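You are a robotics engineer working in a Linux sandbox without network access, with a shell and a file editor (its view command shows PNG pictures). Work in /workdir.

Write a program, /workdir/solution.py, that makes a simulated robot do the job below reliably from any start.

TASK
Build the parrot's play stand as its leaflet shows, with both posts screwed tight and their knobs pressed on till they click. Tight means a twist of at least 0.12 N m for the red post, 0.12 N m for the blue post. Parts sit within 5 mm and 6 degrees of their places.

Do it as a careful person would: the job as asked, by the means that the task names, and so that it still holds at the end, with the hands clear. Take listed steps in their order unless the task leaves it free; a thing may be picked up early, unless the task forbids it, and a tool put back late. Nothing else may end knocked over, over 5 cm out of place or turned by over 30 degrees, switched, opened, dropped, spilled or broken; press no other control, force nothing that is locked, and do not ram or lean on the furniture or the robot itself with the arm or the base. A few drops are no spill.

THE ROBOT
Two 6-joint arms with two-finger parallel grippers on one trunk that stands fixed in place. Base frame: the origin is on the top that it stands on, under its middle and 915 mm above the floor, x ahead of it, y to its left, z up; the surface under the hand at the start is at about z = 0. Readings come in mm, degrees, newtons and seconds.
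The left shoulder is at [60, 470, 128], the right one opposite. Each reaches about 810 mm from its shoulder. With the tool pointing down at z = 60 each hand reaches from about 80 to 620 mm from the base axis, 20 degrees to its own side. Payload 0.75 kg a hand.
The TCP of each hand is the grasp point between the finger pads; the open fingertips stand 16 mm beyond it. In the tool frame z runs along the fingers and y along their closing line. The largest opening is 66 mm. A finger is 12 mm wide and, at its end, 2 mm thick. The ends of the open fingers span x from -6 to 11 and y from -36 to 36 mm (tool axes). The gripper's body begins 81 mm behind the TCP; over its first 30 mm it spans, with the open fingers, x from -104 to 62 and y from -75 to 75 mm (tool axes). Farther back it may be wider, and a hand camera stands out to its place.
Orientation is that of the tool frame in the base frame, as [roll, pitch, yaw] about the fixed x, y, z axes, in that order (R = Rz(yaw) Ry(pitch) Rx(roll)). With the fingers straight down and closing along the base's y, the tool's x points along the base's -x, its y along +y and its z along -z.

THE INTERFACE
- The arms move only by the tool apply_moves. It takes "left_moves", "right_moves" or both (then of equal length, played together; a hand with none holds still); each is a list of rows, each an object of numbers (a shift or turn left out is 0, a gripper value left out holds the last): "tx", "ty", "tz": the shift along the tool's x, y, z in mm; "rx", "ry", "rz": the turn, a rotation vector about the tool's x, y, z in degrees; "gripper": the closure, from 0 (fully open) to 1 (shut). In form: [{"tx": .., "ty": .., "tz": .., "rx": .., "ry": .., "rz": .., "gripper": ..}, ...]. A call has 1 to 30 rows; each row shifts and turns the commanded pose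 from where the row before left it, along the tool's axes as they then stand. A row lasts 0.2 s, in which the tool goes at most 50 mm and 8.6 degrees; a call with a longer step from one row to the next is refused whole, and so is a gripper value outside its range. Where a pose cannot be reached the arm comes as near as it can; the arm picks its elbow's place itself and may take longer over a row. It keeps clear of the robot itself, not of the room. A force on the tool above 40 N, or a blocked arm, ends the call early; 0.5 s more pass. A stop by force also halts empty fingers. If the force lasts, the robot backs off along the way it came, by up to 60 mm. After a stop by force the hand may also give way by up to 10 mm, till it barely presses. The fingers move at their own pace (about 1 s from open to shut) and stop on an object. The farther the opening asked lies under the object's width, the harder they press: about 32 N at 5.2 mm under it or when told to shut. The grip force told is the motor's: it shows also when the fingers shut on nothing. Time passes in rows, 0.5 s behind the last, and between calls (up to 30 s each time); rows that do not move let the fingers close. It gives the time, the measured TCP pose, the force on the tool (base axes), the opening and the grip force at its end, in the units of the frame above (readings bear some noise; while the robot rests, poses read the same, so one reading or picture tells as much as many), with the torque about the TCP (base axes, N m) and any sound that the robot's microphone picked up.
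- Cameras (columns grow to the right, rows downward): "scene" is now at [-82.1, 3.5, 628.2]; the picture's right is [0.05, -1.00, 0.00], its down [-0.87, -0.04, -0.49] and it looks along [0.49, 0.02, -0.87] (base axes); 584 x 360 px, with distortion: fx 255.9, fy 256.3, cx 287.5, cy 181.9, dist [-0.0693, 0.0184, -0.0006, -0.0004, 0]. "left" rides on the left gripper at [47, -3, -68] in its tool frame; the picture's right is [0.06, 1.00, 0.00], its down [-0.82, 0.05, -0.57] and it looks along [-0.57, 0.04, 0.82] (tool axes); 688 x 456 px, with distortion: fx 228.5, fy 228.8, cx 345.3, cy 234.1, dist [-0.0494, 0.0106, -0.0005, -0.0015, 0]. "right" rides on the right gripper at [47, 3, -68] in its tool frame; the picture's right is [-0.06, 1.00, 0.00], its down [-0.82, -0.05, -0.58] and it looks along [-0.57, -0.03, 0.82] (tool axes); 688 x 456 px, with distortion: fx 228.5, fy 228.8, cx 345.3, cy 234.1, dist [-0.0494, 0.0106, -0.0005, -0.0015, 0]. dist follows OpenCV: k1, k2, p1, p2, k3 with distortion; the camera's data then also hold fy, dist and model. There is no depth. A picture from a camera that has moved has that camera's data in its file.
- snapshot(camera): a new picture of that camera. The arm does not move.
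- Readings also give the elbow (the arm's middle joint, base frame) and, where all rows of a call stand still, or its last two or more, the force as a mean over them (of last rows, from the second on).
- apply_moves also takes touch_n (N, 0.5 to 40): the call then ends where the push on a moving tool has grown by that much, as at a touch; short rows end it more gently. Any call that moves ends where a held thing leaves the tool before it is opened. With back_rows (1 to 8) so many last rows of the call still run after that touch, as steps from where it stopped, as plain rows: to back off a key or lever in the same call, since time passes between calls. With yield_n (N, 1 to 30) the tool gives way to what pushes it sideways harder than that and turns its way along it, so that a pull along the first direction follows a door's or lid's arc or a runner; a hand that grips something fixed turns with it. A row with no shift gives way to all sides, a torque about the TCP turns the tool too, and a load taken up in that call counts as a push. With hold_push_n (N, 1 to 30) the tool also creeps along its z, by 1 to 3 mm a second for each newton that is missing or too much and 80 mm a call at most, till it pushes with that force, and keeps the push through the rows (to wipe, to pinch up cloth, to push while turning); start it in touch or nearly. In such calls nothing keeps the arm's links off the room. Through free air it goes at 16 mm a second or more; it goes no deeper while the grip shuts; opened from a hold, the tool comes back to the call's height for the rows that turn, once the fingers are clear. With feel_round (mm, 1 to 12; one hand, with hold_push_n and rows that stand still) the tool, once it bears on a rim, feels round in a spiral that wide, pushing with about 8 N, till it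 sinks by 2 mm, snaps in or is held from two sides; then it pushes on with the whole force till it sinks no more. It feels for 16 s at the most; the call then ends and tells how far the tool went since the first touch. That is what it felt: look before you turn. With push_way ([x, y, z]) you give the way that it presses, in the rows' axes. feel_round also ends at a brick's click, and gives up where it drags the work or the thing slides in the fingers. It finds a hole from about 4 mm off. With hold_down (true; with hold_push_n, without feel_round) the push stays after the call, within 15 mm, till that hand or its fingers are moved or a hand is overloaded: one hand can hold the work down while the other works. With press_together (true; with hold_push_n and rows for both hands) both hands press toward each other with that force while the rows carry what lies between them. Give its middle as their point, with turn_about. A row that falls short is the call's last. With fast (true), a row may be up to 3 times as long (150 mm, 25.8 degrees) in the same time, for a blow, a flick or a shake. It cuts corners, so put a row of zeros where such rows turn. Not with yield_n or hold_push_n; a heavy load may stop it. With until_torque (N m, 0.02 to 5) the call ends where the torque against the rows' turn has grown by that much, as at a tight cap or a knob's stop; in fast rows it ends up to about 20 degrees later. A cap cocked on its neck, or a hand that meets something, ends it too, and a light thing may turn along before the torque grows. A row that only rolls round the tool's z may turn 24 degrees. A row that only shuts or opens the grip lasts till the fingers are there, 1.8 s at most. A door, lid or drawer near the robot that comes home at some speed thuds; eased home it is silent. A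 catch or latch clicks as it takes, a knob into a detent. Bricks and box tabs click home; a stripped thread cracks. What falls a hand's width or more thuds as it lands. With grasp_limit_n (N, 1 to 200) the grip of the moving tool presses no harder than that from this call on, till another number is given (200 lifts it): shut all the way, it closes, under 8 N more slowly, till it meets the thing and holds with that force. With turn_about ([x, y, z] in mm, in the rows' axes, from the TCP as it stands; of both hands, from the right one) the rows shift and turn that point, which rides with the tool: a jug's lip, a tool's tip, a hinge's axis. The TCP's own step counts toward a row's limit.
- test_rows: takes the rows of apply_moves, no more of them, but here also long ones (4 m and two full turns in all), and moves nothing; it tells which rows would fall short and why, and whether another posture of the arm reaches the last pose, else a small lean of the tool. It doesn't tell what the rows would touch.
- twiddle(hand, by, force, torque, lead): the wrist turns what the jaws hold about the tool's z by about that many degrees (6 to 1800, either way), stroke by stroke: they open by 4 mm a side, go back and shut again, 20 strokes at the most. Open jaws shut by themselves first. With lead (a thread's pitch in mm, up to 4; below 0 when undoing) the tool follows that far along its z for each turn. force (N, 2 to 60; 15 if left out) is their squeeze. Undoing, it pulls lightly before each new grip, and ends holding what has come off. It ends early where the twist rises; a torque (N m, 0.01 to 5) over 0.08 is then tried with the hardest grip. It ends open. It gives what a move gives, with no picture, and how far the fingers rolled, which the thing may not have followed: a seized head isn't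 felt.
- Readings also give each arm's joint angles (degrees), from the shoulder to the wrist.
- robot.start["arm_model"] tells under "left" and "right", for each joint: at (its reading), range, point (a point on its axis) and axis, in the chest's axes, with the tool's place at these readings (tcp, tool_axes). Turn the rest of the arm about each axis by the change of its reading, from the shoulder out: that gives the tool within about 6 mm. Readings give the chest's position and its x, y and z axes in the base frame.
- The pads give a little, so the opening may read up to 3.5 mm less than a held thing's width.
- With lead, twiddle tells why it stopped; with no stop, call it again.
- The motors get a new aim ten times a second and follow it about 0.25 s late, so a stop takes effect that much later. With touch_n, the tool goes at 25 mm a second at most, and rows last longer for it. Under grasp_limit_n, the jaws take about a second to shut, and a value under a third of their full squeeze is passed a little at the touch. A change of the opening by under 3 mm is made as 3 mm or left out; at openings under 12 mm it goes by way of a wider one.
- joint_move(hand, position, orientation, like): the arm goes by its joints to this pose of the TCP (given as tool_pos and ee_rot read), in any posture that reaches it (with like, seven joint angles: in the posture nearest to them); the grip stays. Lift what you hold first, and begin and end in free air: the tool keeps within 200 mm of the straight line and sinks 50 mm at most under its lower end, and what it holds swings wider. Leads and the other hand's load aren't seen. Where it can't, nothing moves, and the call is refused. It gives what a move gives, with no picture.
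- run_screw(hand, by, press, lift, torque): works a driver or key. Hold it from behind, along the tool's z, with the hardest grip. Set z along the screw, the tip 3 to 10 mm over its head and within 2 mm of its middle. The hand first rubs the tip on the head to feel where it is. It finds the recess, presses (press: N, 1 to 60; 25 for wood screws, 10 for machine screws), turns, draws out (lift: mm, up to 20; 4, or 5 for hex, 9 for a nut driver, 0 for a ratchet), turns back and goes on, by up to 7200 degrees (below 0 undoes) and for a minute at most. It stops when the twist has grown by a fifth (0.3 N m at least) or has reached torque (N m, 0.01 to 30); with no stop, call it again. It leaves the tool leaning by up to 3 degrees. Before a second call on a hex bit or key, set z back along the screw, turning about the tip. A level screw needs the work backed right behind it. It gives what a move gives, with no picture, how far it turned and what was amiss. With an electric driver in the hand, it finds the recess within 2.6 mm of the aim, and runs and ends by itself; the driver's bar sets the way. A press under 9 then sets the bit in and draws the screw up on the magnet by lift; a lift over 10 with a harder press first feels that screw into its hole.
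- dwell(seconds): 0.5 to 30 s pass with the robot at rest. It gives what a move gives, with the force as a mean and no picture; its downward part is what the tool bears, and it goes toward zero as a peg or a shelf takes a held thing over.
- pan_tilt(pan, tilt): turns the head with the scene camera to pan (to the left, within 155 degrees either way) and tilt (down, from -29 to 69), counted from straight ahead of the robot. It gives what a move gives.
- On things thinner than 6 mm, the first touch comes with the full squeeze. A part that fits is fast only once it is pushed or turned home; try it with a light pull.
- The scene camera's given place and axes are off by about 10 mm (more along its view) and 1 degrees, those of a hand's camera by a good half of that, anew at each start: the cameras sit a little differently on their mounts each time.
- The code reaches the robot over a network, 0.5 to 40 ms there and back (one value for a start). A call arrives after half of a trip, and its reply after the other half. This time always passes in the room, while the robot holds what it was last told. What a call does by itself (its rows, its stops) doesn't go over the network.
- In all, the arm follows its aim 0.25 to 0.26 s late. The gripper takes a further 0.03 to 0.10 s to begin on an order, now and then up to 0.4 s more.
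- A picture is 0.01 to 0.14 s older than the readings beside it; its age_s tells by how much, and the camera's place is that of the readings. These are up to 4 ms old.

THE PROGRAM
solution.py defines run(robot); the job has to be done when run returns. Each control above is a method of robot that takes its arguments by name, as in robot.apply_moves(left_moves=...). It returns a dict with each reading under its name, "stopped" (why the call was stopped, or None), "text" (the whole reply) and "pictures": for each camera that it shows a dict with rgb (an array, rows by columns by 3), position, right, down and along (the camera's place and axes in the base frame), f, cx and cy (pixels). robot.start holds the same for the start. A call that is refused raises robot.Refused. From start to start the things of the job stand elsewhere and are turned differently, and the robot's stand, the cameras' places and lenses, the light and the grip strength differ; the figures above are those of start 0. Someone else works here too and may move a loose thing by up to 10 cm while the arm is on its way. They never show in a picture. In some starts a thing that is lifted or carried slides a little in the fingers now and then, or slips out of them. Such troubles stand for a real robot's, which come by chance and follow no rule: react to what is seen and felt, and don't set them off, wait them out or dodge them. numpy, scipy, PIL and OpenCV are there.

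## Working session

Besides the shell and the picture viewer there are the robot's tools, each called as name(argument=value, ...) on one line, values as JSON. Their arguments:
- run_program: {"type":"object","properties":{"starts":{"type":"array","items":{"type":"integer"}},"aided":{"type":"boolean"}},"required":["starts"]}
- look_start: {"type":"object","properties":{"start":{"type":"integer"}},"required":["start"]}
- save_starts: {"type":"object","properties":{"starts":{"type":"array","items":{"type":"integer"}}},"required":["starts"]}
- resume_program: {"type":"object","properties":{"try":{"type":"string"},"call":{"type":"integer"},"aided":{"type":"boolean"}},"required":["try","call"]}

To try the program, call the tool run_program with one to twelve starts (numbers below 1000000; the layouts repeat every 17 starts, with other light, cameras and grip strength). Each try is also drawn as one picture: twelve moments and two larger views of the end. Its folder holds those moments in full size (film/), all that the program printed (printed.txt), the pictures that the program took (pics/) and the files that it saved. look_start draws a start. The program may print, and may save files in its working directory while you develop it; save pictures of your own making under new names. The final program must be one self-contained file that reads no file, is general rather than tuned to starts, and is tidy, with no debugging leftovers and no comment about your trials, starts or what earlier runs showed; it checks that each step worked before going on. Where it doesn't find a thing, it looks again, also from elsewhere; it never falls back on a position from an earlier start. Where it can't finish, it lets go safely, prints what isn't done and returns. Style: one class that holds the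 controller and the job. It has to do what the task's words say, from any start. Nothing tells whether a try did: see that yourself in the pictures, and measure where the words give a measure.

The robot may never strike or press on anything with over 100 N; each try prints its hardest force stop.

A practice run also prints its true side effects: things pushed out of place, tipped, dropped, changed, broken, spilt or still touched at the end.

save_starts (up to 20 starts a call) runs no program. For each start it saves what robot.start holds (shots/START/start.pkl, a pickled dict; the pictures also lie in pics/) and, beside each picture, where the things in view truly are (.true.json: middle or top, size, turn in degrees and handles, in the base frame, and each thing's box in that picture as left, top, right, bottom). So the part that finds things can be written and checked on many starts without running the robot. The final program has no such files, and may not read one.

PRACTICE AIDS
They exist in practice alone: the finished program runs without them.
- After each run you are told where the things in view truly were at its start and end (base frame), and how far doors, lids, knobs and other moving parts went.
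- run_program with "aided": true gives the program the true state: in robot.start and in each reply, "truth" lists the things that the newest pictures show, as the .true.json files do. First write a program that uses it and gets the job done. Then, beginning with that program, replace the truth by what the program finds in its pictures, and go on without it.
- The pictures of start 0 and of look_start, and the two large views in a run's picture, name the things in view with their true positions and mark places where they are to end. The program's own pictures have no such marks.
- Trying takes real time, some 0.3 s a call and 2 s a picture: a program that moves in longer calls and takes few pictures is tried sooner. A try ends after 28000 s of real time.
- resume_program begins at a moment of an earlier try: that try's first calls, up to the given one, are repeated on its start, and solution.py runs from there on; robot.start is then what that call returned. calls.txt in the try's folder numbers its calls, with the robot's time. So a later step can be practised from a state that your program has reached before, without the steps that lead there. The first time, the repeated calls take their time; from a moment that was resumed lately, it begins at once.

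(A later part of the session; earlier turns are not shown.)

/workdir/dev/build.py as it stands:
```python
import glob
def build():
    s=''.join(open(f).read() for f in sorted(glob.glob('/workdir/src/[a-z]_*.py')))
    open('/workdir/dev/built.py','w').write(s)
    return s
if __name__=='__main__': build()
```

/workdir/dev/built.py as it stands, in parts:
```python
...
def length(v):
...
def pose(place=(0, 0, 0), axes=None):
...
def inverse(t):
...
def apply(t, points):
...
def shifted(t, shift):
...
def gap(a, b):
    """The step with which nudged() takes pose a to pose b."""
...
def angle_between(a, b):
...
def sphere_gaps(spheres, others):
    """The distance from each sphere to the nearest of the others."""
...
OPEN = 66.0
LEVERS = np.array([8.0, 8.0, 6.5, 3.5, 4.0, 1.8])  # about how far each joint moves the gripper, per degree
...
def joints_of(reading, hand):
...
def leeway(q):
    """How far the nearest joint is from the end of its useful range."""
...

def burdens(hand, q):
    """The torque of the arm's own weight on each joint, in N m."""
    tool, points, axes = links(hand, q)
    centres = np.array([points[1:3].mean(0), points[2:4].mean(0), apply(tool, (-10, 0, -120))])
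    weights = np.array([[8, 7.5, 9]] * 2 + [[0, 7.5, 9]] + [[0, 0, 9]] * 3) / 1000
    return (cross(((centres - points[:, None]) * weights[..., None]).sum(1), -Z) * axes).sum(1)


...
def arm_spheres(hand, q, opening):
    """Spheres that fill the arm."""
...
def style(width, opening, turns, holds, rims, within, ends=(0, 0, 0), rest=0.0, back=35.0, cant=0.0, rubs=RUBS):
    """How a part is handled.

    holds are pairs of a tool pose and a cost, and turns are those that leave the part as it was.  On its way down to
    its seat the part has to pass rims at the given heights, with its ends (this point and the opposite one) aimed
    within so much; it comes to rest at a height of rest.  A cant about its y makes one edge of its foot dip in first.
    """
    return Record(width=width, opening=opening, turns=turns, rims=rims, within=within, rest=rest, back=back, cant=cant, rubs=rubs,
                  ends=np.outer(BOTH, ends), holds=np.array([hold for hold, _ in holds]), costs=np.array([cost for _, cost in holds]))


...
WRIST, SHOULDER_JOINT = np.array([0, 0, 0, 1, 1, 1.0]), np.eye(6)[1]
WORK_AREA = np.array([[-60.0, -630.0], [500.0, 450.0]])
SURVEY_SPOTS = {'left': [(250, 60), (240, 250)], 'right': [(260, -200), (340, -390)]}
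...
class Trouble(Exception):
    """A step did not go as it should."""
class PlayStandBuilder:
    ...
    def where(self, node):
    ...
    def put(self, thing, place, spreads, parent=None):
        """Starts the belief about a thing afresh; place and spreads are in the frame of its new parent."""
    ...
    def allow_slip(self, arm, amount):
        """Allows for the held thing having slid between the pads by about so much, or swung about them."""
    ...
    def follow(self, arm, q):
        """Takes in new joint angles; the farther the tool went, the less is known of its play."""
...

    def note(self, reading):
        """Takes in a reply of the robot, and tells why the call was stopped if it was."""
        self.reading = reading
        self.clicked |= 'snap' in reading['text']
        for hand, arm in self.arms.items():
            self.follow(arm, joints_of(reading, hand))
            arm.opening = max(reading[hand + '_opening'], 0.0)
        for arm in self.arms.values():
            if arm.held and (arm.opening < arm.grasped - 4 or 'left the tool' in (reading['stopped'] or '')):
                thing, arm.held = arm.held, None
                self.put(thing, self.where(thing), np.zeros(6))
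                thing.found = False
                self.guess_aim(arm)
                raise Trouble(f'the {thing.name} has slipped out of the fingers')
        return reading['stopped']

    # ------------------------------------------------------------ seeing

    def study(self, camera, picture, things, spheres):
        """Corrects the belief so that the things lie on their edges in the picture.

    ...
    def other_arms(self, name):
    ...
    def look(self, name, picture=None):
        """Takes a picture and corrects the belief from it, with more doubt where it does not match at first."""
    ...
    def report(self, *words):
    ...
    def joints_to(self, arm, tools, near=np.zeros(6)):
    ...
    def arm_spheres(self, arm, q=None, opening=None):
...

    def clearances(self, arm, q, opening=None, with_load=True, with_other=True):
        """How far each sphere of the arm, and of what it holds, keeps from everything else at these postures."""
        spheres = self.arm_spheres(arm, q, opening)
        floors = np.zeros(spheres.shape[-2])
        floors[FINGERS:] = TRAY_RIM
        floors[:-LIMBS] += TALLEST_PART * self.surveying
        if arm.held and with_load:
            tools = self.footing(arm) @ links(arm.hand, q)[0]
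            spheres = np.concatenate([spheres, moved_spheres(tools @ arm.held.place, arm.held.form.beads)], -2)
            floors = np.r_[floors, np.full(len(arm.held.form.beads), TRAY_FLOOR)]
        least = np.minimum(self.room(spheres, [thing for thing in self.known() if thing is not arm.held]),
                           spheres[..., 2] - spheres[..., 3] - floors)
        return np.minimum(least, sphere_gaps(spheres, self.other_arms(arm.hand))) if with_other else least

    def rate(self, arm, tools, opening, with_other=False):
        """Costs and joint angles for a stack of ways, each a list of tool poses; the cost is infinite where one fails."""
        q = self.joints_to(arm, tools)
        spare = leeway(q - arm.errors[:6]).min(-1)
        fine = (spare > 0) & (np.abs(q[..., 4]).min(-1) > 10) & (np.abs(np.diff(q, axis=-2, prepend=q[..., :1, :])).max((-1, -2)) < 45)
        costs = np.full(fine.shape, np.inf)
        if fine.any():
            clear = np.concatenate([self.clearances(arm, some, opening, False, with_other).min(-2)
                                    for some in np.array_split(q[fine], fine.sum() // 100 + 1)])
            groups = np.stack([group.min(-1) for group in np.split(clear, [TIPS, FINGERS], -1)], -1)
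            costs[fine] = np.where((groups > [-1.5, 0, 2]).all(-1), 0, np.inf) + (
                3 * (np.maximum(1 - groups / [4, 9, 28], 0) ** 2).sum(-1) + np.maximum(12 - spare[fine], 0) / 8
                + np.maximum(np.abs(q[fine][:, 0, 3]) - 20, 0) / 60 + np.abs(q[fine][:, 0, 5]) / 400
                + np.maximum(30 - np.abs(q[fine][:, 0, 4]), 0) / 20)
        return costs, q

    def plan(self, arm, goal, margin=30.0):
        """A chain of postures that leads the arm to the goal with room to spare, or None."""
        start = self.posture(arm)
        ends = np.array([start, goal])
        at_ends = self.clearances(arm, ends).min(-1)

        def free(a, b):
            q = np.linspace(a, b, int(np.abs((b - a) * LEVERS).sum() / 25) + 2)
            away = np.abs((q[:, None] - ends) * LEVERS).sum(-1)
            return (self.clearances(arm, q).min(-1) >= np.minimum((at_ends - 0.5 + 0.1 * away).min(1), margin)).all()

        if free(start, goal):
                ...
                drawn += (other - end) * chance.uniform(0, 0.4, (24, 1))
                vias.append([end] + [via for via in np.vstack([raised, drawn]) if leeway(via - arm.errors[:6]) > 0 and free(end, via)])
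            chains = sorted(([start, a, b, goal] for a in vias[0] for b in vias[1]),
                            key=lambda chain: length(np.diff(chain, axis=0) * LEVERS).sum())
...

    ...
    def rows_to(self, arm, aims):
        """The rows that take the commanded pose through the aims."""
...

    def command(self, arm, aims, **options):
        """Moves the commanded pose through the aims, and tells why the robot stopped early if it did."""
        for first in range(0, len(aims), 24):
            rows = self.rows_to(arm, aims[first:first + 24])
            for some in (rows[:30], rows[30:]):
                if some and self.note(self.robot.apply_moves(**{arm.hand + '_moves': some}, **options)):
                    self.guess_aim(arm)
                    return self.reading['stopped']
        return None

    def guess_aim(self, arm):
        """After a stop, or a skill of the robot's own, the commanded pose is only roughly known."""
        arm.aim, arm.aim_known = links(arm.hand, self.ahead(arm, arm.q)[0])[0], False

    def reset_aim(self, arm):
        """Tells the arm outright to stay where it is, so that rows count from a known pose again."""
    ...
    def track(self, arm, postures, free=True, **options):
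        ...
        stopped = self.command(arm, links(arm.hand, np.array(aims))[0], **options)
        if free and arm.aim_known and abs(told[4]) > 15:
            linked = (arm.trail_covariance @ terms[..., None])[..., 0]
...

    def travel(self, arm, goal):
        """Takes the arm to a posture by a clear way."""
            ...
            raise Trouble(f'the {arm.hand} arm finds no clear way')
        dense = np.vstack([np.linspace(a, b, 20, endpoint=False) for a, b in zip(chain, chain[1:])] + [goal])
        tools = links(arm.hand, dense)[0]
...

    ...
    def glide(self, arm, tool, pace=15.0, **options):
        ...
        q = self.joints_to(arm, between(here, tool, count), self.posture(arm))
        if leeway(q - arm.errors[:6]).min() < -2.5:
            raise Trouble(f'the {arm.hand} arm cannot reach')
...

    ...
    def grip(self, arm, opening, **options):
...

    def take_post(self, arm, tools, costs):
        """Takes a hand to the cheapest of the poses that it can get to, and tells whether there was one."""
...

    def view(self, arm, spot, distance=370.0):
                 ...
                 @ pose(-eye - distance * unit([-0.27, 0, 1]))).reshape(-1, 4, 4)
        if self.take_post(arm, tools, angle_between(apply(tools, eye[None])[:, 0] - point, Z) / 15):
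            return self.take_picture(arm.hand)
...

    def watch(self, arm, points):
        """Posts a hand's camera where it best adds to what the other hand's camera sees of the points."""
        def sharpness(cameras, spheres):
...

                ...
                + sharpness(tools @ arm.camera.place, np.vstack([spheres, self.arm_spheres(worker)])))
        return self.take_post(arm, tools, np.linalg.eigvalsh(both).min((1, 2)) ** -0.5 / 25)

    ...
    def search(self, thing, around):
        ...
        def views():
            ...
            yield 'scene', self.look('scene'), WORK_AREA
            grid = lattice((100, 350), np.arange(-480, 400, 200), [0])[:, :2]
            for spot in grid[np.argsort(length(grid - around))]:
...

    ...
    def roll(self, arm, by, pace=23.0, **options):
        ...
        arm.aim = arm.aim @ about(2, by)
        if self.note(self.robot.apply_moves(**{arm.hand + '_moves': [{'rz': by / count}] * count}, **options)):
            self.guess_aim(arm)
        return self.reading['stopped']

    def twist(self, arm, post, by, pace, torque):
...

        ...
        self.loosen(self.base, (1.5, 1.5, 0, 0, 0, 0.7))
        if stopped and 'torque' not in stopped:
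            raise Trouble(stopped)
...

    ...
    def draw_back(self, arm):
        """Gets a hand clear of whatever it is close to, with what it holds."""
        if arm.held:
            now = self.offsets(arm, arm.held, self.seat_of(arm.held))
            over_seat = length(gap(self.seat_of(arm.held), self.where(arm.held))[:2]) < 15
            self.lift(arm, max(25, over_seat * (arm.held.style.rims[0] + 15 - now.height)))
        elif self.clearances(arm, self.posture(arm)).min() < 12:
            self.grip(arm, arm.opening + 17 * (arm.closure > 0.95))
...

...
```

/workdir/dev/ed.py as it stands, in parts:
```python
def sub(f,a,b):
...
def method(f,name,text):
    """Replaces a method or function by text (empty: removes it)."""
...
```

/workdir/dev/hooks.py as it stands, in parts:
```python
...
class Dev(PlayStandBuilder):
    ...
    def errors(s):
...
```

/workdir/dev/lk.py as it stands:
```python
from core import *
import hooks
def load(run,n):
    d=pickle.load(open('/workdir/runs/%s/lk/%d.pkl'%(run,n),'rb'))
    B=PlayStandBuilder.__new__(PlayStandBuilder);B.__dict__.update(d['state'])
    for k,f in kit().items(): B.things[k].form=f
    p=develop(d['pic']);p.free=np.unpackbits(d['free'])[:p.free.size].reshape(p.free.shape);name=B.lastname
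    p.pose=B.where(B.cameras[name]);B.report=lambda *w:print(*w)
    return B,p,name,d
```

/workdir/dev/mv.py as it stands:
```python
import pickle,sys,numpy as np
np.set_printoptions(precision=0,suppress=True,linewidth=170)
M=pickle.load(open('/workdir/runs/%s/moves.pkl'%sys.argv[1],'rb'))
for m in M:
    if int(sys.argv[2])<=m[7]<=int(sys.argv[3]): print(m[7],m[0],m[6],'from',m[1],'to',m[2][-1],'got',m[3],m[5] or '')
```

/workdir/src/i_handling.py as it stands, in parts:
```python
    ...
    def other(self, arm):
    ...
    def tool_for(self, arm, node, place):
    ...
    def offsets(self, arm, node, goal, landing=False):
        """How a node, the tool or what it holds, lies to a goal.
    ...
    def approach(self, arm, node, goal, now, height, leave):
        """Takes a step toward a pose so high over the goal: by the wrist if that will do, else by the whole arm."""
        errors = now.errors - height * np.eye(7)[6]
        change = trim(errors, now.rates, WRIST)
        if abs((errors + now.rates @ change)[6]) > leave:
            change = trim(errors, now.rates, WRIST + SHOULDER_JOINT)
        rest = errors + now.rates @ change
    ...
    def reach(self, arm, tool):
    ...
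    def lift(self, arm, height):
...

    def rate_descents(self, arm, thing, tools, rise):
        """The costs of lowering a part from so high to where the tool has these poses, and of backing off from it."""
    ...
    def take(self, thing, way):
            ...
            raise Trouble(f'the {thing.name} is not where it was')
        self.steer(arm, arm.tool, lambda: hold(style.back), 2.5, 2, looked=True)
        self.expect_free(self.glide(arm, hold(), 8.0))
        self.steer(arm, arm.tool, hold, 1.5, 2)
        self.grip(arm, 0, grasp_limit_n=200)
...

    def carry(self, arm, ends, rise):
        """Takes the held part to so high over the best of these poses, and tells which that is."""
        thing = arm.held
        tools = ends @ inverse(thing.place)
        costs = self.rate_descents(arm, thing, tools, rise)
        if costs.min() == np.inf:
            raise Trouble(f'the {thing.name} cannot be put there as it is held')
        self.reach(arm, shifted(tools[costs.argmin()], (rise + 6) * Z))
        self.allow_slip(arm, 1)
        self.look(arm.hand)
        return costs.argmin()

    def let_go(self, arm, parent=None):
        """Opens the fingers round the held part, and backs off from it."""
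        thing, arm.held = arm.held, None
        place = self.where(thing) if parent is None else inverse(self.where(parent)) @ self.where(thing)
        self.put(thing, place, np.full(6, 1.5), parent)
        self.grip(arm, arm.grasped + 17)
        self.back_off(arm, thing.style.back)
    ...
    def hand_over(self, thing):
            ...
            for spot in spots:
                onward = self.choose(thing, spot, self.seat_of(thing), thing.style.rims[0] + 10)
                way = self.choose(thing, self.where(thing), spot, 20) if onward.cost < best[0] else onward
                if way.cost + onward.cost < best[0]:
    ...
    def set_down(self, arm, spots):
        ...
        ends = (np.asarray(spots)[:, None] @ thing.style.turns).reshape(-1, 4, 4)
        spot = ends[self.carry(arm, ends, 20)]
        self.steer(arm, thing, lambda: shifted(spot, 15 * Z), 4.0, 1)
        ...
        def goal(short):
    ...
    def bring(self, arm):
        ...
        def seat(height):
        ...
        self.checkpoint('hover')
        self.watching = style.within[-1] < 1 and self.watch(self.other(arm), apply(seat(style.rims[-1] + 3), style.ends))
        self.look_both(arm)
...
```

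```bash
cd /workdir; awk '$1>=676 && $1<=730' runs/042_start29/out.txt | grep -v -e cand | cut -c1-170 | head -60; python3 dev/mv.py 042_start29 676 728 | cut -c1-170
```

```text
 677   785   look left [-0.04  0.41 -0.39  0.09  0.07 -0.03] bb:72/73 yr:44/63 c1:88/50
 677   785   miss [-0.64 -1.01 -0.64 -1.01  0.2  -0.16 -0.57] 1.2
 681   789   look left [-0.02  0.29  0.45 -0.    0.03  0.03] bb:67/83 rp:100/24 yr:59/69
 682   789   look left [ 0.11 -0.02  0.08 -0.    0.02  0.  ] bb:68/83 rp:100/24 yr:53/69
 682   789 way cup 1 2.69 right [ 2.5  0.  35. ]
 686   802   look right [-0.27  0.1   0.74  0.09  0.02 -0.06] bb:100/31
 686   802 at hand 0.88 65.0
 686   802   miss [-12.81   3.12 -12.81   2.94   0.54   0.3    1.96] 13.19
 688   803   look right [-0.58 -0.16  0.09  0.03 -0.02  0.01] bb:93/32
 688   803   miss [-1.13  3.83 -1.13  3.79  0.97  0.08  3.05] 3.99
 690   804   look right [-0.04 -0.09 -0.1   0.04  0.02 -0.05] bb:97/36
 690   804   miss [-1.58  0.25 -1.58  0.24 -0.22 -0.01  0.62] 1.6
 692   806   look right [-0.1   0.04 -0.66  0.01  0.04  0.03] 
 692   806   miss [-1.48  2.74 -1.48  2.72  0.64  0.06  2.45] 3.11
 694   808   look right [ 0.21 -0.23 -0.13 -0.02  0.04 -0.03] 
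 694   808   miss [-2.13  1.48 -2.13  1.46 -0.25 -0.2  -0.38] 2.59
 696   809   look right [-0.08  0.05  0.27  0.06 -0.03 -0.04] bb:100/21
 696   809   miss [-3.08  2.2  -3.08  2.18 -0.24 -0.53  5.18] 3.79
 696   809 TROUBLE the right hand does not get where it should
 696   809 CHECKPOINT trouble real 1181
 701   815   look right [ 0.15 -0.39  0.52  0.01  0.05 -0.06] bb:80/241 rp:76/23 bp:95/44 bk:97/29 yr:77/40 gr:86/24 pp:99/117 s1:88/98 s2:81/75 r1:92/73 r2:100/73 r3:98/
 704   823   look left [ 0.06  0.32 -0.53  0.05  0.01  0.03] bb:82/185 rp:98/84 rk:70/34 yr:86/49 gr:94/29 pp:70/54 s1:82/88
 705   823   look scene [ 0.08  0.04  0.07 -0.    0.01 -0.  ] bb:66/176 rk:91/21 yr:84/26 pp:73/74 s1:84/45 s2:85/47 r1:76/29 r2:95/31 r3:93/33 r4:98/34
 705   823 scene bb:66/176 rp:67/15 bp:32/12 rk:91/21 bk:100/17 yr:84/26 gr:47/12 pp:73/74 s1:84/45 s2:85/47 r1:76/29 r2:95/31 r3:93/33 r4:98/34 c1:89/30 c2:0/0
 705   823 way cup 1 3.77 right [ 2.5  0.  35. ]
 709   836   look right [ 1.47  0.76 -0.18 -0.03  0.07 -0.09] bb:81/87 yr:70/60
 709   836 at hand 0.84 69.0
 709   836   miss [-7.91  4.02 -7.4   4.16  0.79  0.3   2.3 ] 8.88
 711   837   look right [ 0.17  0.41  0.45 -0.04  0.03 -0.01] bb:82/91 rp:95/21 yr:59/69
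 711   837   miss [ 0.41  0.6   0.26  0.56 -0.13  0.3   3.69] 0.73
 713   839   look right [ 0.53  0.01 -0.13 -0.01  0.01 -0.04] bb:82/89 yr:72/65
 713   839   miss [-2.47  1.4  -2.49  1.4  -0.32  0.38  0.8 ] 2.85
 715   840   look right [-0.26  0.31 -0.4  -0.06  0.04  0.03] bb:74/66 yr:59/37
 715   840   miss [-1.76  1.3  -1.72  1.31  0.41  0.14  2.63] 2.19
 717   842   look right [ 0.45  0.14 -0.2  -0.05  0.04  0.02] bb:70/67 yr:57/35
 717   842   miss [-2.15 -0.25 -2.1  -0.23 -0.55 -0.45 -0.28] 2.16
 719   843   look right [-0.55  0.15 -0.12 -0.01  0.02  0.  ] bb:75/69 yr:57/38
 719   843   miss [-1.02  1.02 -1.05  1.01 -0.35 -0.94  2.26] 1.46
 720   845 gripped cup 1 51.5 33.4
 722   846   look right [-0.04 -0.03  0.14 -0.05  0.   -0.04] bb:77/89 yr:69/63 c1:84/51
 722   846 in hand [-0.12  0.4   2.72 -0.74 -0.73 -0.05]
 724   853    TEXT apply_moves right hand out of reach, approached as far as the arm can: row 4 (row 4: the arm can't take that pose from this posture; short by 4.0 mm an
 725   854   look right [-0. -0. -0.  0. -0.  0.] c1:84/50
 725   854 CHECKPOINT hover real 1226
 726   854   look right [-0. -0. -0. -0. -0.  0.] c1:84/50
 726   854   aim [ 79.3  410.55  79.3  410.55  79.2  -49.12 401.29] 418.14
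 727   854    TEXT apply_moves right hand out of reach, approached as far as the arm can: row 1 (row 1: the arm can't take that pose from this posture; short by 28.0 mm a
 728   856    TEXT apply_moves right hand out of reach, approached as far as the arm can: row 2 (row 2: the arm can't take that pose from this posture; short by 5.0 mm an
 730   862    TRUTH blue post [316.  15. 115.] -83.0 0
676 left 3 from [ -90.   11.  109.   -1.   61. -122.] to [ -90.   11.  111.   -1.   58. -122.] got [ -90.   11.  110.   -1.   58. -122.] 
678 left 6 from [ -90.   11.  110.   -1.   58. -122.] to [ -90.   13.  112.   -1.   55. -122.] got [ -90.   12.  112.   -1.   54. -122.] 
680 left 4 from [ -90.   13.  112.   -1.   54. -122.] to [ -90.    9.  110.   -1.   60. -122.] got [ -90.    9.  110.   -2.   60. -122.] 
683 left 19 from [ -90.    9.  110.   -2.   60. -122.] to [  9. -32. 100.  -1.  93.  -2.] got [  9. -32. 101.  -1.  93.  -2.] 
685 right 30 from [ -8. -33. 100.  -1.  93.   2.] to [92. 49. 43. -1. 88.  3.] got [93. 49. 42. -1. 88.  4.] 
687 right 4 from [93. 49. 42. -1. 88.  4.] to [92. 49. 43. -1. 88.  3.] got [92. 49. 42. -1. 88.  3.] 
689 right 3 from [92. 49. 42. -1. 88.  3.] to [92. 49. 42. -1. 89.  3.] got [92. 49. 42. -1. 89.  4.] 
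691 right 6 from [92. 49. 42. -1. 89.  4.] to [92. 50. 47. -1. 83.  3.] got [92. 50. 47. -1. 83.  4.] 
693 right 3 from [92. 50. 47. -1. 83.  4.] to [92. 50. 47. -1. 83.  4.] got [92. 51. 46. -1. 84.  4.] 
695 right 3 from [92. 51. 46. -1. 84.  4.] to [92. 51. 46. -2. 84.  4.] got [92. 51. 44. -2. 85.  4.] 
698 right 4 from [92. 51. 44. -2. 85.  4.] to [92. 50. 39. -1. 91.  4.] got [93. 51. 36. -2. 92.  4.] 
700 right 14 from [93. 51. 36. -2. 92.  4.] to [ 67.   6.  65.  -1. 109.  -6.] got [ 67.   5.  65.  -1. 109.  -6.] 
702 right 15 from [ 67.   5.  65.  -1. 109.  -6.] to [ -7. -32.  99.  -1.  92.   3.] got [ -7. -33. 100.  -2.  93.   3.] 
703 left 17 from [  9. -32. 100.  -1.  93.  -2.] to [-90.  -0.  98.  -1.  84.  -2.] got [-89.  -0.  97.  -1.  84.  -2.] 
706 left 17 from [-89.  -0.  97.  -1.  84.  -2.] to [  9. -32. 100.  -1.  93.  -2.] got [  9. -32. 101.  -1.  93.  -1.] 
708 right 33 from [ -7. -33. 100.  -2.  93.   3.] to [  92.   48.   45.   -1.   88. -101.] got [  93.   48.   44.   -1.   88. -102.] 
710 right 3 from [  93.   48.   44.   -1.   88. -102.] to [  92.   48.   45.   -1.   87. -101.] got [  92.   48.   44.   -1.   88. -101.] 
712 right 3 from [  92.   48.   44.   -1.   88. -101.] to [  92.   48.   44.   -1.   88. -101.] got [  92.   48.   44.   -1.   88. -101.] 
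714 right 6 from [  92.   48.   44.   -1.   88. -101.] to [  92.   49.   50.   -1.   82. -101.] got [  92.   48.   50.   -1.   81. -101.] 
716 right 3 from [  92.   48.   50.   -1.   81. -101.] to [  92.   49.   50.   -1.   82. -101.] got [  93.   49.   49.   -2.   82. -101.] 
718 right 3 from [  93.   49.   49.   -2.   82. -101.] to [  93.   49.   49.   -2.   82. -101.] got [  93.   49.   49.   -2.   83. -101.] 
721 right 5 from [  93.   49.   49.   -2.   82. -100.] to [  93.   48.   45.   -2.   87. -101.] got [  93.   48.   44.   -2.   88. -101.] 
724 right 44 from [  93.   48.   44.   -2.   88. -101.] to [ 78.   3. 114.  -1.  64.  56.] got [ 80. -16. 106.  16.  -2.   2.] 
```

```bash
cd /workdir; awk '$1>=228 && $1<=262' runs/042_start5/out.txt | cut -c1-190 | head -50; echo; awk '$1>=222 && $1<=242' runs/042_start7/out.txt | cut -c1-190 | head -30; python3 - <<'E'
import json,glob
for s in (5,7):
    f=glob.glob(f'/workdir/shots/{s}/pics/*scene*.true.json')[0]
    t=json.load(open(f));t=t['things'] if isinstance(t,dict) and 'things' in t else t
    print(s,[ (x['name'],x['centre']) for x in t if 'green' in x['name']])
E
```

```text
 230   323   look right [-0.6   0.62  0.42  0.    0.11  0.05] bb:89/114 rp:96/115 yr:77/30
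 231   323   look left [ 0.12 -0.27  0.19 -0.11 -0.04  0.02] bb:83/200 rp:92/129 bp:90/70 yr:87/64
 231   323 left at [ 1.18 -0.81 -0.53  1.48 -3.23  0.83] 0.88 64.83
 231   323 CHECKPOINT DONE yellow ring real 477
 232   323   look scene [-0.14  0.01 -0.11 -0.   -0.01  0.  ] bb:78/146 rp:84/39 bp:87/51
 232   323 scene bb:78/146 rp:84/39 bp:87/51 rk:100/17 bk:100/16 yr:55/16 gr:100/31 pp:72/100 s1:84/63 s2:82/29 r1:61/4 r2:70/9 r3:56/8 r4:36/7 c1:74/31 c2:77/30
 232   323 way green ring 6.54 right [-6.34  0.   17.63]
 235   333    TRUTH green chew ring [256. 206.  13.] -88.0 0
 236   335   look right [ 0.71 -0.67  0.73  0.3  -0.09 -0.24] 
 236   335 at hand 0.87 60.5
 236   335   miss [-1.45  0.27 -1.45  0.38  1.05 -0.25  4.75] 1.5
 237   335    TRUTH green chew ring [307. 225.  13.] -93.0 0
 238   336   look right [-0.14 -0.38 -0.38  0.03 -0.05  0.11] gr:0/59
 238   336   miss [ 0.38 -0.11  0.39 -0.26  1.03 -1.36  1.62] 0.47
 240   338   look right [ 0.38 -0.12  0.64  0.04 -0.01  0.02] gr:0/34
 240   338   miss [-0.6  -0.6  -0.6  -0.64 -0.1  -0.04  0.34] 0.88
 241   340 gripped green ring 0.0 23.5
 241   340 TROUBLE the fingers have missed the green ring
 241   340 CHECKPOINT trouble real 493
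 246   347   look right [-0.3  -0.65 -0.17 -0.03  0.12  0.25] bb:91/395 rp:88/74 bp:90/85 yr:65/33 gr:0/32
 249   354   look left [-0.14  0.66  0.   -0.07 -0.02  0.2 ] bb:90/216 rp:96/109 bp:99/84 yr:91/39 gr:0/73
 252   364   look right [-0.32 -0.62  0.   -0.07 -0.02  0.21] bb:92/39 yr:91/23 gr:0/65
 255   372   look left [-0.39  0.63 -0.09 -0.14 -0.02  0.16] bb:81/206 rp:93/87 bp:97/85 yr:89/32
 255   372   cand green ring left 1.0 [299.26 226.44   2.5 ] 0.93 51
 257   375   look left [-0.23  0.33 -0.03 -0.04 -0.02  0.07] bb:87/108 rp:95/48 yr:84/21
 258   375   look scene [-0.08  0.06 -0.09 -0.01 -0.01  0.  ] bb:85/277 rp:84/46 bp:88/53 yr:58/24
 258   375 scene bb:85/277 rp:84/46 bp:88/53 rk:100/17 bk:100/16 yr:58/24 gr:89/30 pp:75/99 s1:87/68 s2:83/72 r1:83/39 r2:78/39 r3:92/39 r4:64/39 c1:83/31 c2:68/30
 258   375 way green ring 6.33 right [-6.34  0.   17.63]
 262   386   look right [-0.78  0.03  0.26 -0.04 -0.08  0.13] 
 262   386 at hand 0.89 64.33
 262   386   miss [-4.43  4.86 -4.38  4.75 -2.76 -3.35 11.  ] 6.58

 222   302   look scene [ 0.1   0.11 -0.   -0.01  0.01 -0.  ] bb:84/139 rp:84/40 bp:80/29
 222   302 scene bb:84/139 rp:84/40 bp:80/29 rk:100/14 bk:100/14 yr:64/16 gr:100/27 pp:69/88 s1:71/0 s2:84/27 r1:90/19 r2:89/20 r3:56/24 r4:65/21 c1:78/25 c2:90/25
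 222   302 way green ring 5.24 right [-6.34  0.   17.63]
 226   313   look right [ 0.42 -0.85  0.26  0.2  -0.17  0.17] 
 226   313 at hand 0.87 62.38
 226   313   miss [-0.15  1.23 -0.15  1.28  0.13  0.41  3.81] 1.29
 228   314   look right [ 0.   -0.23 -0.73  0.08  0.03 -0.02] 
 228   314   miss [ 0.59  0.19  0.59  0.08 -0.39 -0.22 -0.64] 0.62
 230   316   look right [-0.9   0.29  0.57  0.01 -0.07  0.02] 
 230   316   miss [-0.92  0.32 -0.92  0.38 -0.27 -0.14  1.81] 1.0
 232   317   look right [-0.24 -0.14 -0.28  0.01 -0.04  0.01] 
 232   317   miss [ 0.    0.58  0.    0.65 -0.25 -0.64 -0.7 ] 0.65
 233   317    TRUTH green chew ring [232. 204.  13.] -114.0 0
 233   319 gripped green ring 43.5 27.5
 235   320   look right [ 0.06 -0.01 -0.23 -0.01 -0.01 -0.  ] gr:81/44
 235   320 in hand [-1.99 -0.96 -0.57  0.11  0.76 -0.55]
 238   328   look right [-0.2   0.08  0.09 -0.32  0.11  0.43] bp:80/55 gr:84/44
 238   328 CHECKPOINT hover real 486
 240   332   look right [-0.06  0.01  0.07  0.07  0.02 -0.03] bp:87/55 gr:89/43
 241   332   look left [ 2.92  2.54 -0.38 -0.12 -0.09  0.46] bb:96/230 bp:94/133 gr:96/25
 241   332   aim [ 5.83  1.07  5.83  1.07 -0.87 -1.02 15.18] 5.92
5 [('green chew ring', [243.0, 202.0, 13.0])]
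7 [('green chew ring', [231.0, 198.0, 13.0])]
```

```bash
cd /workdir; ls runs/042_start17; awk '$1>=60 && $1<=92' runs/042_start17/out.txt | cut -c1-190 | head -50; grep -E "^ *(71|72|73|74)\b" runs/042_start17/calls.txt | cut -c1-300
```

```text
calls.txt
cp
film
film.png
lk
moves.pkl
out.txt
ov
pics
printed.txt
solution.py
  62    97   look right [ 0.17  0.08 -0.04 -0.06  0.12 -0.11] bb:86/296 rp:77/123
  62    97   miss [ 1.33  0.72  1.34  0.72 -1.13  1.    2.06] 1.52
  64    99   look right [ 0.2   0.3  -0.06  0.04 -0.02  0.17] bb:89/287 rp:78/121
  64    99   miss [ 0.53 -0.24  0.53 -0.24 -0.14  0.09  0.51] 0.58
  66   106 twist 0.1 299.7 0.12 False 2.19
  69   110   look right [ 0.41  0.34  0.04 -0.11  0.07  0.06] bb:89/289 rp:79/120
  69   110   miss [ 0.42 -0.74  0.42 -0.74 -0.29  0.15  2.19] 0.85
  71   111   look right [-0.04  0.18 -0.27  0.04  0.01  0.07] bb:91/289 rp:77/122
  71   111   miss [ 0.49  0.08  0.49  0.08 -0.25  0.29 -0.05] 0.49
  73   112    TRUTH play stand base [262. -87.  18.] -179.0 0
  73   112    TRUTH red post [ 371. -158.  115.] -17.0 0
  73   112    TEXT apply_moves stopped in row 30 (right hand): the held thing left the tool; the commanded pose is now the measured one
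  73   121 twist 0.1 299.6 0.13 True 0.24
  74   122 TROUBLE stopped in row 30 (right hand): the held thing left the tool; the commanded pose is now the measured one
  74   122 CHECKPOINT trouble real 170
  81   133   look right [-1.04 -0.14 -0.28  0.2  -0.07  0.06] bb:97/433 rp:90/80
  83   135   look right [ 0.15 -0.53 -0.11  0.08 -0.09  0.02] bb:82/363 rp:95/97
  83   135 screw right 0.0 [-28.28 -28.28 185.  ]
  85   138   look right [-0.65  0.25  0.13  0.03 -0.07  0.01] bb:99/278 rp:70/43
  85   138   miss [-0.04 -0.58 -0.03 -0.57  0.13 -0.03  1.73] 0.58
  88   142   look right [ 1.02  0.18 -0.39 -0.13  0.03 -0.15] bb:93/298 rp:77/120
  88   142   miss [ 0.43 -0.36  0.43 -0.36 -0.2   0.15 -0.14] 0.56
  90   144    TEXT apply_moves stopped in row 3 (right hand): the torque grew by the amount asked; the commanded pose is now the measured one
  90   145 twist 0.1 4.0 -0.18 True -0.74
71 111.2 s snapshot
72 112.5 s apply_moves
73 121.1 s apply_moves
74 122.4 s apply_moves
```

```bash
cd /workdir; awk '$1>=308 && $1<=362' runs/042_start17/out.txt | grep -v -e "look " -e miss | cut -c1-190 | head -40; python3 dev/mv.py 042_start17 312 350 | cut -c1-170; grep -h " way " runs/042_start{17,29,5,7,3}/out.txt | awk '{printf "%s%s:%s:%s ", $4,$5,$6,$7} /cup 2/{print ""}' | cut -c1-420
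```

```text
 311   410 left at [-0.63  0.02  0.75  0.13  0.16 -0.  ] 0.94 120.77
 311   410 CHECKPOINT DONE perch real 582
 312   410 scene bb:78/254 rp:78/28 bp:85/28 rk:100/14 bk:100/14 yr:56/21 gr:54/27 pp:88/96 s1:85/48 s2:67/23 r1:90/37 r2:91/36 r3:84/36 r4:65/36 c1:82/26 c2:70/26
 312   410 way red knob 3.43 left [-5.29  0.   20.2 ]
 315   418 at hand 0.66 38.0
 322   424 gripped red knob 29.5 28.7
 324   425 in hand [-2.78  0.46  1.57 -1.33 -1.56  0.98]
 324   425 TROUBLE the red knob cannot be put there as it is held
 324   425 CHECKPOINT trouble real 600
 330   438 TROUBLE the left arm cannot reach
 330   438 CHECKPOINT trouble real 613
 346   454 scene bb:79/246 rp:79/24 bp:86/28 rk:100/14 bk:100/14 yr:53/21 gr:53/27 pp:84/75 s1:89/60 s2:71/50 r1:91/37 r2:93/36 r3:82/36 r4:64/36 c1:75/26 c2:74/26
 346   454 way red knob 0.16 right [-0.73  0.   21.81]
 350   464 at hand 1.0 49.0
 353   467 gripped red knob 29.2 28.8
 355   469 in hand [ 0.94 -0.03 -0.22  0.05  0.27 -0.19]
 357   472 CHECKPOINT hover real 654
 361   480   aim [ 0.47  1.83  0.47  1.83 -0.2   0.23 13.62] 1.89
313 right 12 from [ 46. -12. 104.  17.  72.  42.] to [ -8. -32. 100.  -1.  90.   1.] got [ -8. -32. 100.  -1.  90.   2.] 
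314 left 20 from [-65.  30.  34. -10.  92.  22.] to [ -9.  21. 114. -29.  86. 153.] got [ -9.  21. 114. -29.  86. 153.] 
316 left 3 from [ -9.  21. 114. -29.  86. 153.] to [ -9.  21. 114. -28.  86. 153.] got [ -9.  21. 114. -28.  86. 152.] 
318 left 6 from [ -9.  21. 114. -28.  86. 152.] to [-11.  21. 120. -31.  80. 155.] got [-12.  21. 120. -32.  80. 156.] 
320 left 3 from [-12.  21. 120. -32.  80. 156.] to [-12.  21. 120. -31.  80. 155.] got [-12.  21. 119. -31.  80. 155.] 
323 left 5 from [-12.  21. 119. -31.  80. 154.] to [-12.  17. 119. -30.  84. 152.] got [-12.  17. 118. -30.  84. 152.] 
325 left 4 from [-12.  17. 118. -30.  84. 152.] to [-12.  13. 117. -30.  88. 149.] got [-12.  13. 117. -30.  88. 149.] 
327 left 26 from [-12.  13. 117. -30.  88. 149.] to [  8. -32. 100.  -0.  90.  -0.] got [  7. -32. 100.   0.  90.  -1.] 
329 right 14 from [ -8. -32. 100.  -1.  90.   2.] to [ 63.   6.  65.  -1. 108.   5.] got [ 63.   6.  65.  -1. 108.   5.] 
331 left 4 from [  8. -32. 100.   0.  90.  -1.] to [  8. -30.  94.   0.  94.  -1.] got [  7. -30.  94.   1.  94.  -1.] 
332 left 4 from [  7. -30.  94.   1.  94.  -1.] to [  8. -32. 100.  -0.  90.  -0.] got [  7. -32. 100.  -0.  90.  -1.] 
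333 right 4 from [ 64.   6.  65.  -1. 108.   5.] to [ 63.   5.  65.  -1. 108.   5.] got [ 63.   6.  65.  -1. 108.   5.] 
336 left 25 from [  7. -32. 100.  -0.  90.  -1.] to [-52.  42.  68. -49.  81. 109.] got [-51.  42.  67. -49.  81. 109.] 
339 left 4 from [-51.  42.  67. -49.  81. 109.] to [-52.  43.  69. -49.  80. 110.] got [-52.  43.  68. -48.  80. 110.] 
341 left 6 from [-52.  43.  68. -48.  80. 110.] to [-52.  45.  69. -49.  78. 111.] got [-52.  45.  69. -49.  78. 111.] 
343 left 4 from [-52.  45.  69. -49.  78. 111.] to [-49.  44.  66. -48.  83. 110.] got [-49.  44.  66. -48.  83. 109.] 
348 left 25 from [-49.  44.  66. -48.  83. 109.] to [  8. -32. 100.  -0.  90.  -0.] got [  7. -32. 101.   0.  90.  -1.] 
349 right 11 from [ 63.   5.  65.  -1. 108.   5.] to [ 70.  17.  99. -12.  45.  31.] got [ 70.  17.  99. -12.  45.  31.] 
redpost:2.32:left bluepost:2.29:left yellowring:5.54:right greenring:4.72:left perch3.38:right:[ redknob:3.43:left redknob:0.16:right blueknob:2.25:left side1:0.98:right side2:1.07:right rung1:0.23:right rung2:0.19:right rung3:0.17:right rung4:0.21:right cup1:1.22:left cup2:0.18:left 
redpost:2.4:left bluepost:2.21:left yellowring:5.44:right greenring:5.09:right perch0.82:left:[ redknob:0.02:left blueknob:0.05:left side1:1.18:right side2:1.25:right rung1:0.17:right rung2:0.1:right rung3:0.15:right rung4:0.17:right cup1:2.69:right cup1:3.77:right redpost:1.92:left bluepost:2.09:left yellowring:5.47:right greenring:6.54:right greenring:6.33:right perch1.78:right:[-0.73 redknob:0.22:left blueknob:0.0
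redpost:2.31:left bluepost:1.93:left yellowring:5.49:right greenring:5.24:right perch2.17:right:[ redknob:0.05:left blueknob:0.02:right side1:1.19:right side2:1.67:right rung1:0.12:right rung2:0.09:right rung3:0.05:right rung4:0.07:right therung:4:does cup1:0.04:left cup2:0.05:right 
redpost:2.37:left bluepost:1.91:left yellowring:4.96:right greenring:6.28:right thegreen:ring:does 
```

```bash
cd /workdir; cp -r src src_042; cat dev/offline3.py | head -60; cat > /tmp/e.py <<'E'
import sys;sys.path.insert(0,'/workdir/dev')
from ed import *
# --- note
method('f','note','''
    def note(self, reading):
        """Takes in a reply of the robot, and tells what went amiss in that call, if anything."""
        self.reading = reading
        self.clicked |= 'snap' in reading['text']
        for hand, arm in self.arms.items():
            self.follow(arm, joints_of(reading, hand))
            arm.opening = max(reading[hand + '_opening'], 0.0)
        for arm in self.arms.values():
            if arm.held and arm.opening < 3:
                thing, arm.held = arm.held, None
                self.put(thing, self.where(thing), np.zeros(6))
                thing.found = False
                self.guess_aim(arm)
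                raise Trouble(f'the {thing.name} has slipped out of the fingers')
            if arm.held and abs(arm.opening - arm.grasped) > 2:
                self.allow_slip(arm, 3)
                arm.grasped = arm.opening
        return reading['stopped'] or ('a pose is out of reach' if 'out of reach' in reading['text'] else None)
''')
method('g','command','''
    def command(self, arm, aims, **options):
        """Moves the commanded pose through the aims, and tells what went amiss, if anything."""
        for first in range(0, len(aims), 24):
            rows = self.rows_to(arm, aims[first:first + 24])
            for some in (rows[:30], rows[30:]):
                amiss = some and self.note(self.robot.apply_moves(**{arm.hand + '_moves': some}, **options))
                if amiss:
                    self.guess_aim(arm)
                    if arm.held:
                        self.allow_slip(arm, 3)
                        self.note(self.robot.dwell(seconds=1.0))
                    return amiss
        return None
''')
sub('j','''        if self.note(self.robot.apply_moves(**{arm.hand + '_moves': [{'rz': by / count}] * count}, **options)):
            self.guess_aim(arm)
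        return self.reading['stopped']''','''        amiss = self.note(self.robot.apply_moves(**{arm.hand + '_moves': [{'rz': by / count}] * count}, **options))
        if amiss:
            self.guess_aim(arm)
        return amiss''')
sub('j',"if stopped and 'torque' not in stopped:","if stopped and 'torque' not in stopped and 'left the tool' not in stopped:")
sub('i',"self.grip(arm, arm.grasped + 17)","self.grip(arm, thing.style.width + 15)")
sub('f',"[500.0, 450.0]","[500.0, 630.0]")
sub('h',"np.arange(-480, 400, 200)","np.arange(-500, 501, 200)")
# --- ways between postures
sub('e','''def burdens(hand, q):''','''def joint_way(a, b, count):
    """Postures from a to b, along which the forearm does not roll while the wrist is nearly straight."""
    q = np.linspace(a, b, count)
    shares = np.cumsum(np.r_[0, np.clip(np.abs(q[1:, 4] + q[:-1, 4]) / 30 - 0.5, 1e-6, 1)])
    q[:, 3] = a[3] + (b[3] - a[3]) * shares / shares[-1]
    return q


def burdens(hand, q):''')
sub('g',"q = np.linspace(a, b, int(np.abs((b - a) * LEVERS).sum() / 25) + 2)","q = joint_way(a, b, int(np.abs((b - a) * LEVERS).sum() / 25) + 2)")
sub('g',"vias.append([end] + [via for via in np.vstack([raised, drawn]) if leeway(via - arm.errors[:6]) > 0 and free(end, via)])",
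"""vias.append([end] + [via for via in np.vstack([raised, drawn])
                                     if leeway(via - arm.errors[:6]) > 0 and abs(via[4]) > 20 and free(end, via)])""")
sub('g',"dense = np.vstack([np.linspace(a, b, 20, endpoint=False) for a, b in zip(chain, chain[1:])] + [goal])","dense = np.vstack([joint_way(a, b, 30) for a, b in zip(chain, chain[1:])])")
sub('g',"                + np.maximum(30 - np.abs(q[fine][:, 0, 4]), 0) / 20)","                + np.maximum(30 - np.abs(q[fine][:, 0, 4]), 0) / 20 + np.maximum(58 - q[fine][..., 2].min(-1), 0) / 10)")
sub('g',"if leeway(q - arm.errors[:6]).min() < -2.5:","if leeway(q - arm.errors[:6]).min() < min(leeway(arm.q), -2) - 0.5:")
# --- learning only from moves that came out about right
sub('g',"        if free and arm.aim_known and abs(told[4]) > 15:","        arm.aim_known &= not free or abs(told[4]) < 15 or np.abs((told - arm.q) * LEVERS).max() < 25\n        if free and arm.aim_known and abs(told[4]) > 15:")
method('g','take_post','''
    def take_post(self, arm, tools, costs, others):
        """Takes a hand to the cheapest of the poses that it can get to clear of other spheres; tells whether there was one."""
        if arm.closure:
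            self.grip(arm, OPEN)
        more, q = self.rate(arm, tools[:, None], OPEN)
        costs = np.where(more < np.inf, costs + more + np.abs(q[:, 0, 5]) / 200, np.inf)
        roomy = (q[k, 0] for k in np.argsort(costs)[:120] if costs[k] < np.inf and self.clearances(arm, q[k]).min() > 16
                 and sphere_gaps(self.arm_spheres(arm, q[k]), others).min() > 35)
        for posture in islice(roomy, 6):
            if self.plan(arm, posture):
                self.travel(arm, posture)
                return True
        return False
''')
sub('g',"angle_between(apply(tools, eye[None])[:, 0] - point, Z) / 15):","angle_between(apply(tools, eye[None])[:, 0] - point, Z) / 15, self.other_arms(arm.hand)):")
sub('g','''    def watch(self, arm, points):
        """Posts a hand's camera where it best adds to what the other hand's camera sees of the points."""''','''    def watch(self, arm, points, way):
        """Posts a hand's camera where it best adds to what the other hand sees of the points, out of that one's way."""''')
sub('g',"        return self.take_post(arm, tools, np.linalg.eigvalsh(both).min((1, 2)) ** -0.5 / 25)","""        swept = self.arm_spheres(worker, self.joints_to(worker, way, self.posture(worker))).reshape(-1, 4)
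        return self.take_post(arm, tools, np.linalg.eigvalsh(both).min((1, 2)) ** -0.5 / 25, swept[~np.isnan(swept[:, 0])])""")
sub('g',"def rate(self, arm, tools, opening, with_other=False):","def rate(self, arm, tools, opening):")
sub('g',"self.clearances(arm, some, opening, False, with_other).min(-2)","self.clearances(arm, some, opening, alone=True).min(-2)")
sub('g','''    def clearances(self, arm, q, opening=None, with_load=True, with_other=True):
        """How far each sphere of the arm, and of what it holds, keeps from everything else at these postures."""''','''    def clearances(self, arm, q, opening=None, alone=False):
        """How far each sphere of the arm keeps from everything else at these postures.

        Unless alone, what it holds counts as part of it, and the other arm as an obstacle.
        """''')
sub('g',"if arm.held and with_load:","if arm.held and not alone:")
sub('g',"return np.minimum(least, sphere_gaps(spheres, self.other_arms(arm.hand))) if with_other else least","return least if alone else np.minimum(least, sphere_gaps(spheres, self.other_arms(arm.hand)) - 12)")
# --- descents
method('i','rate_descents','''
    def descents(self, thing, tools, rise):
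        """The ways of the tool that lower a part from so high to where the tool has these poses, and back off from it."""
        led = shifted(tools[..., None, :, :], np.linspace(rise, 0, int(rise / 45) + 2)[:, None] * Z)
        return np.concatenate([led, led[..., -1:, :, :] @ pose(-thing.style.back * Z)], -3)

    def rate_descents(self, arm, thing, tools, rise):
        return self.rate(arm, self.descents(thing, tools, rise), thing.style.width + 15)[0]
''')
method('i','carry','''
    def carry(self, arm, ends, rise):
        """Takes the held part to so high over the best of these poses, and tells which that is."""
        thing = arm.held
        for attempt in range(3):
            held = thing.place
            tools = ends @ inverse(held)
            costs = self.rate_descents(arm, thing, tools, rise)
            if costs.min() == np.inf:
                raise Trouble(f'the {thing.name} cannot be put there as it is held')
            self.reach(arm, shifted(tools[costs.argmin()], rise * Z))
            self.allow_slip(arm, 1)
            self.look(arm.hand)
            self.report('slid', gap(held, thing.place), thing.share, thing.shown)
            if length(gap(held, thing.place).reshape(2, 3)).max() < 7:
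                break
        return costs.argmin()
''')
s=open('/workdir/src/i_handling.py').read()
s=s.replace("thing.style.rims[0] + 10","thing.style.rise").replace("style.rims[0] + 10","style.rise").replace("spot, 20)","spot, 25)").replace("self.carry(arm, ends, 20)","self.carry(arm, ends, 25)")
open('/workdir/src/i_handling.py','w').write(s)
sub('e',"back=back, cant=cant, rubs=rubs,\n                  ends","back=back, cant=cant, rubs=rubs,\n                  rise=rims[0] + 15, ends")
sub('i',"        self.watching = style.within[-1] < 1 and self.watch(self.other(arm), apply(seat(style.rims[-1] + 3), style.ends))",
"""        way = self.descents(thing, self.tool_for(arm, thing, seat(0)), style.rise)
        self.watching = style.within[-1] < 1 and self.watch(self.other(arm), apply(seat(style.rims[-1] + 3), style.ends), way)""")
method('i','steer','''
    def steer(self, arm, node, goal, within, tries=3, looked=False, target=None):
        """Brings a node to the pose that goal() gives, with a look before each step; a target has to stay in its place."""
        for attempt in range(tries + 4):
            if attempt or not looked:
                self.look(arm.hand)
            if target and target.share < 0.3 and target.shown > 15:
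                raise Trouble(f'the {target.name} is not where it was')
            now, leave = self.offsets(arm, node, goal()), max(within, 1.8)
            self.report('  miss', now.errors, now.aside)
            spare = 2.5 * (attempt >= tries)
            if now.aside < within + spare and max(abs(now.height), now.tilt) < leave + spare:
                return
            self.approach(arm, node, goal(), now, 0, leave - 0.5)
        raise Trouble(f'the {arm.hand} hand does not get where it should')
''')
sub('i',"2.5, 2, looked=True)","2.5, 2, looked=True, target=thing)")
sub('i',"self.steer(arm, arm.tool, hold, 1.5, 2)","self.steer(arm, arm.tool, hold, 1.5, 2, target=thing)")
sub('i','''        errors = now.errors - height * np.eye(7)[6]
''','''        errors = now.errors - height * np.eye(7)[6]
        if now.aside > 45 or now.tilt > 30:
            raise Trouble(f'the {arm.hand} hand is far from where it should be')
''')
sub('j',"self.lift(arm, max(25, over_seat * (arm.held.style.rims[0] + 15 - now.height)))","self.lift(arm, max(25 * (clearance < 12), over_seat * (arm.held.style.rise - now.height)))")
sub('j',"        elif self.clearances(arm, self.posture(arm)).min() < 12:","        elif clearance < 12:")
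sub('j','''with what it holds."""
        if arm.held:''','''with what it holds."""
        clearance = self.clearances(arm, self.posture(arm)).min()
        if arm.held:''')
E
python3 /tmp/e.py && python3 dev/build.py && grep -n "with_other\|with_load" src/*.py dev/*.py | grep -v built
```

```text
from offline import *
for n in map(int,sys.argv[1:]):
    B=world(n);print('start',n,B.where(B.base)[:2,3],round(yaw_of(B.where(B.base))))
    for t in B.things.values(): t.found=True
    B.park=lambda a:0;B.look=lambda name:develop(B.robot.start['pictures']['scene']);B.take=lambda *a:0;B.set_down=lambda *a:0
    o=''
    for name,seat in seats().items():
        t=B.things[name];t0=time.time()
        w=B.choose(t,B.where(t),B.seat_of(t),t.style.rims[0]+10);o+=' %s %.1f%s(%.1fs)'%(name,w.cost,w.arm.hand[0] if w.cost<99 else '',time.time()-t0)
        if w.cost>8: B.hand_over(t)
        if name=='red post': print([len(s) for s in B.free_spots(t)])
        B.put(t,seat,np.zeros(6),B.base);assert B.is_seated(t)
    print(o)
dev/clr.py:5:    c=B.clearances(a,B.posture(a),with_load=False);k=c.argmin()
```

```bash
cd /workdir/dev; sed -i 's/t.style.rims\[0\]+10/t.style.rise/' offline3.py; sed -i 's/with_load=False/alone=True/' clr.py; cat offline.py; nproc; for n in 0 1 4 12; do (python3 offline3.py $n > /tmp/o$n.txt 2>&1 &) ; done; sleep 100; cat /tmp/o{0,1,4,12}.txt | cut -c1-600
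```

```text
from core import *
class Fake:
    def __init__(s,n):
        s.start=pickle.load(open('/workdir/shots/%d/start.pkl'%n,'rb'))
def world(n):
    B=PlayStandBuilder(Fake(n));B.surveying=False
    tr={}
    for cam in ('scene','left','right'):
        for t in json.load(open('/workdir/shots/%d/pics/000_%s.true.json'%(n,cam)))['things']: tr[(t['name'],*t['centre'])]=t
    for k,P in truth_poses(list(tr.values())).items(): B.put(B.things[k],P,np.zeros(6))
    for a in B.arms.values(): a.q=np.array([8*np.sign(SHOULDERS[a.hand][1]),-32,100,0,92,0.])
    return B
if __name__=='__main__':
  for n in map(int,sys.argv[1:]):
    B=world(n);print('start',n,B.where(B.base)[:2,3],round(yaw_of(B.where(B.base))))
    for name,seat in seats().items():
        t=B.things[name];st=STYLES[t.kind];S=B.where(B.base)@seat;t0=time.time();o=''
        for h in HANDS:
            w=B.choose(t,B.where(t),S,st.rims[0]+10,[h])
            if w.cost<np.inf:
                a=w.arm;T=S@w.last@w.hold
                o+=' | %s %.1f hold %s lean %.0f q %s'%(h[0],w.cost,w.hold[:3,3].round(),angle_between(w.hold[:3,2],-Z),B.joints_to(a,T).round().astype(int))
        print('  %-11s'%name,o,'%.1fs'%(time.time()-t0))
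        B.put(t,seat,np.zeros(6),B.base)
2
start 0 [263. -74.] -173
[0, 40]
 red post 2.4l(0.4s) blue post 2.3l(0.8s) yellow ring 7.0r(0.1s) green ring 4.9l(0.1s) perch 5.6r(0.2s) red knob 3.7l(0.1s) blue knob 2.3l(0.1s) side 1 1.7r(0.1s) side 2 1.3r(0.1s) rung 1 0.2r(0.1s) rung 2 0.2r(0.1s) rung 3 0.4r(0.1s) rung 4 0.2r(0.1s) cup 1 1.2l(0.1s) cup 2 0.2l(0.2s)
start 1 [267. -90.] -90
[0, 40]
hand over 0.0360796323007694 [197. -90.  26.] left
 red post 2.1l(0.4s) blue post 2.4l(0.7s) yellow ring 5.5r(0.1s) green ring 6.2r(0.1s) perch 3.6r(0.3s) red knob 0.1l(0.1s) blue knob inf(0.1s) side 1 1.2r(0.1s) side 2 1.8r(0.1s) rung 1 0.1r(0.1s) rung 2 0.1r(0.2s) rung 3 0.0r(0.1s) rung 4 0.1r(0.1s) cup 1 0.0l(0.1s) cup 2 4.3r(0.1s)
start 4 [ 238. -112.] -3
[0, 40]
hand over 1.348407319719544 [68. 92.  0.] left
 red post 2.2l(0.4s) blue post 2.0l(0.3s) yellow ring 5.5r(0.0s) green ring 5.3l(0.0s) perch 2.2l(0.1s) red knob 0.0l(0.0s) blue knob 0.9l(0.0s) side 1 1.1r(0.0s) side 2 1.3r(0.0s) rung 1 0.2r(0.1s) rung 2 0.2r(0.1s) rung 3 0.1r(0.1s) rung 4 0.2r(0.0s) cup 1 5.5l(0.0s) cup 2 inf(0.0s)
start 12 [225. -79.] 7
[0, 40]
hand over 2.930005801815325 [ 52. 108.   0.] left
hand over 3.099686406617429 [ 52. 108.   0.] left
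 red post 2.4l(0.5s) blue post 2.2l(0.9s) yellow ring 5.5r(0.1s) green ring 5.6l(0.1s) perch 1.0l(0.3s) red knob 0.0l(0.1s) blue knob 0.3l(0.1s) side 1 1.2r(0.1s) side 2 1.2r(0.1s) rung 1 0.2r(0.1s) rung 2 0.2r(0.1s) rung 3 0.1r(0.1s) rung 4 0.2r(0.1s) cup 1 inf(0.1s) cup 2 inf(0.1s)
```

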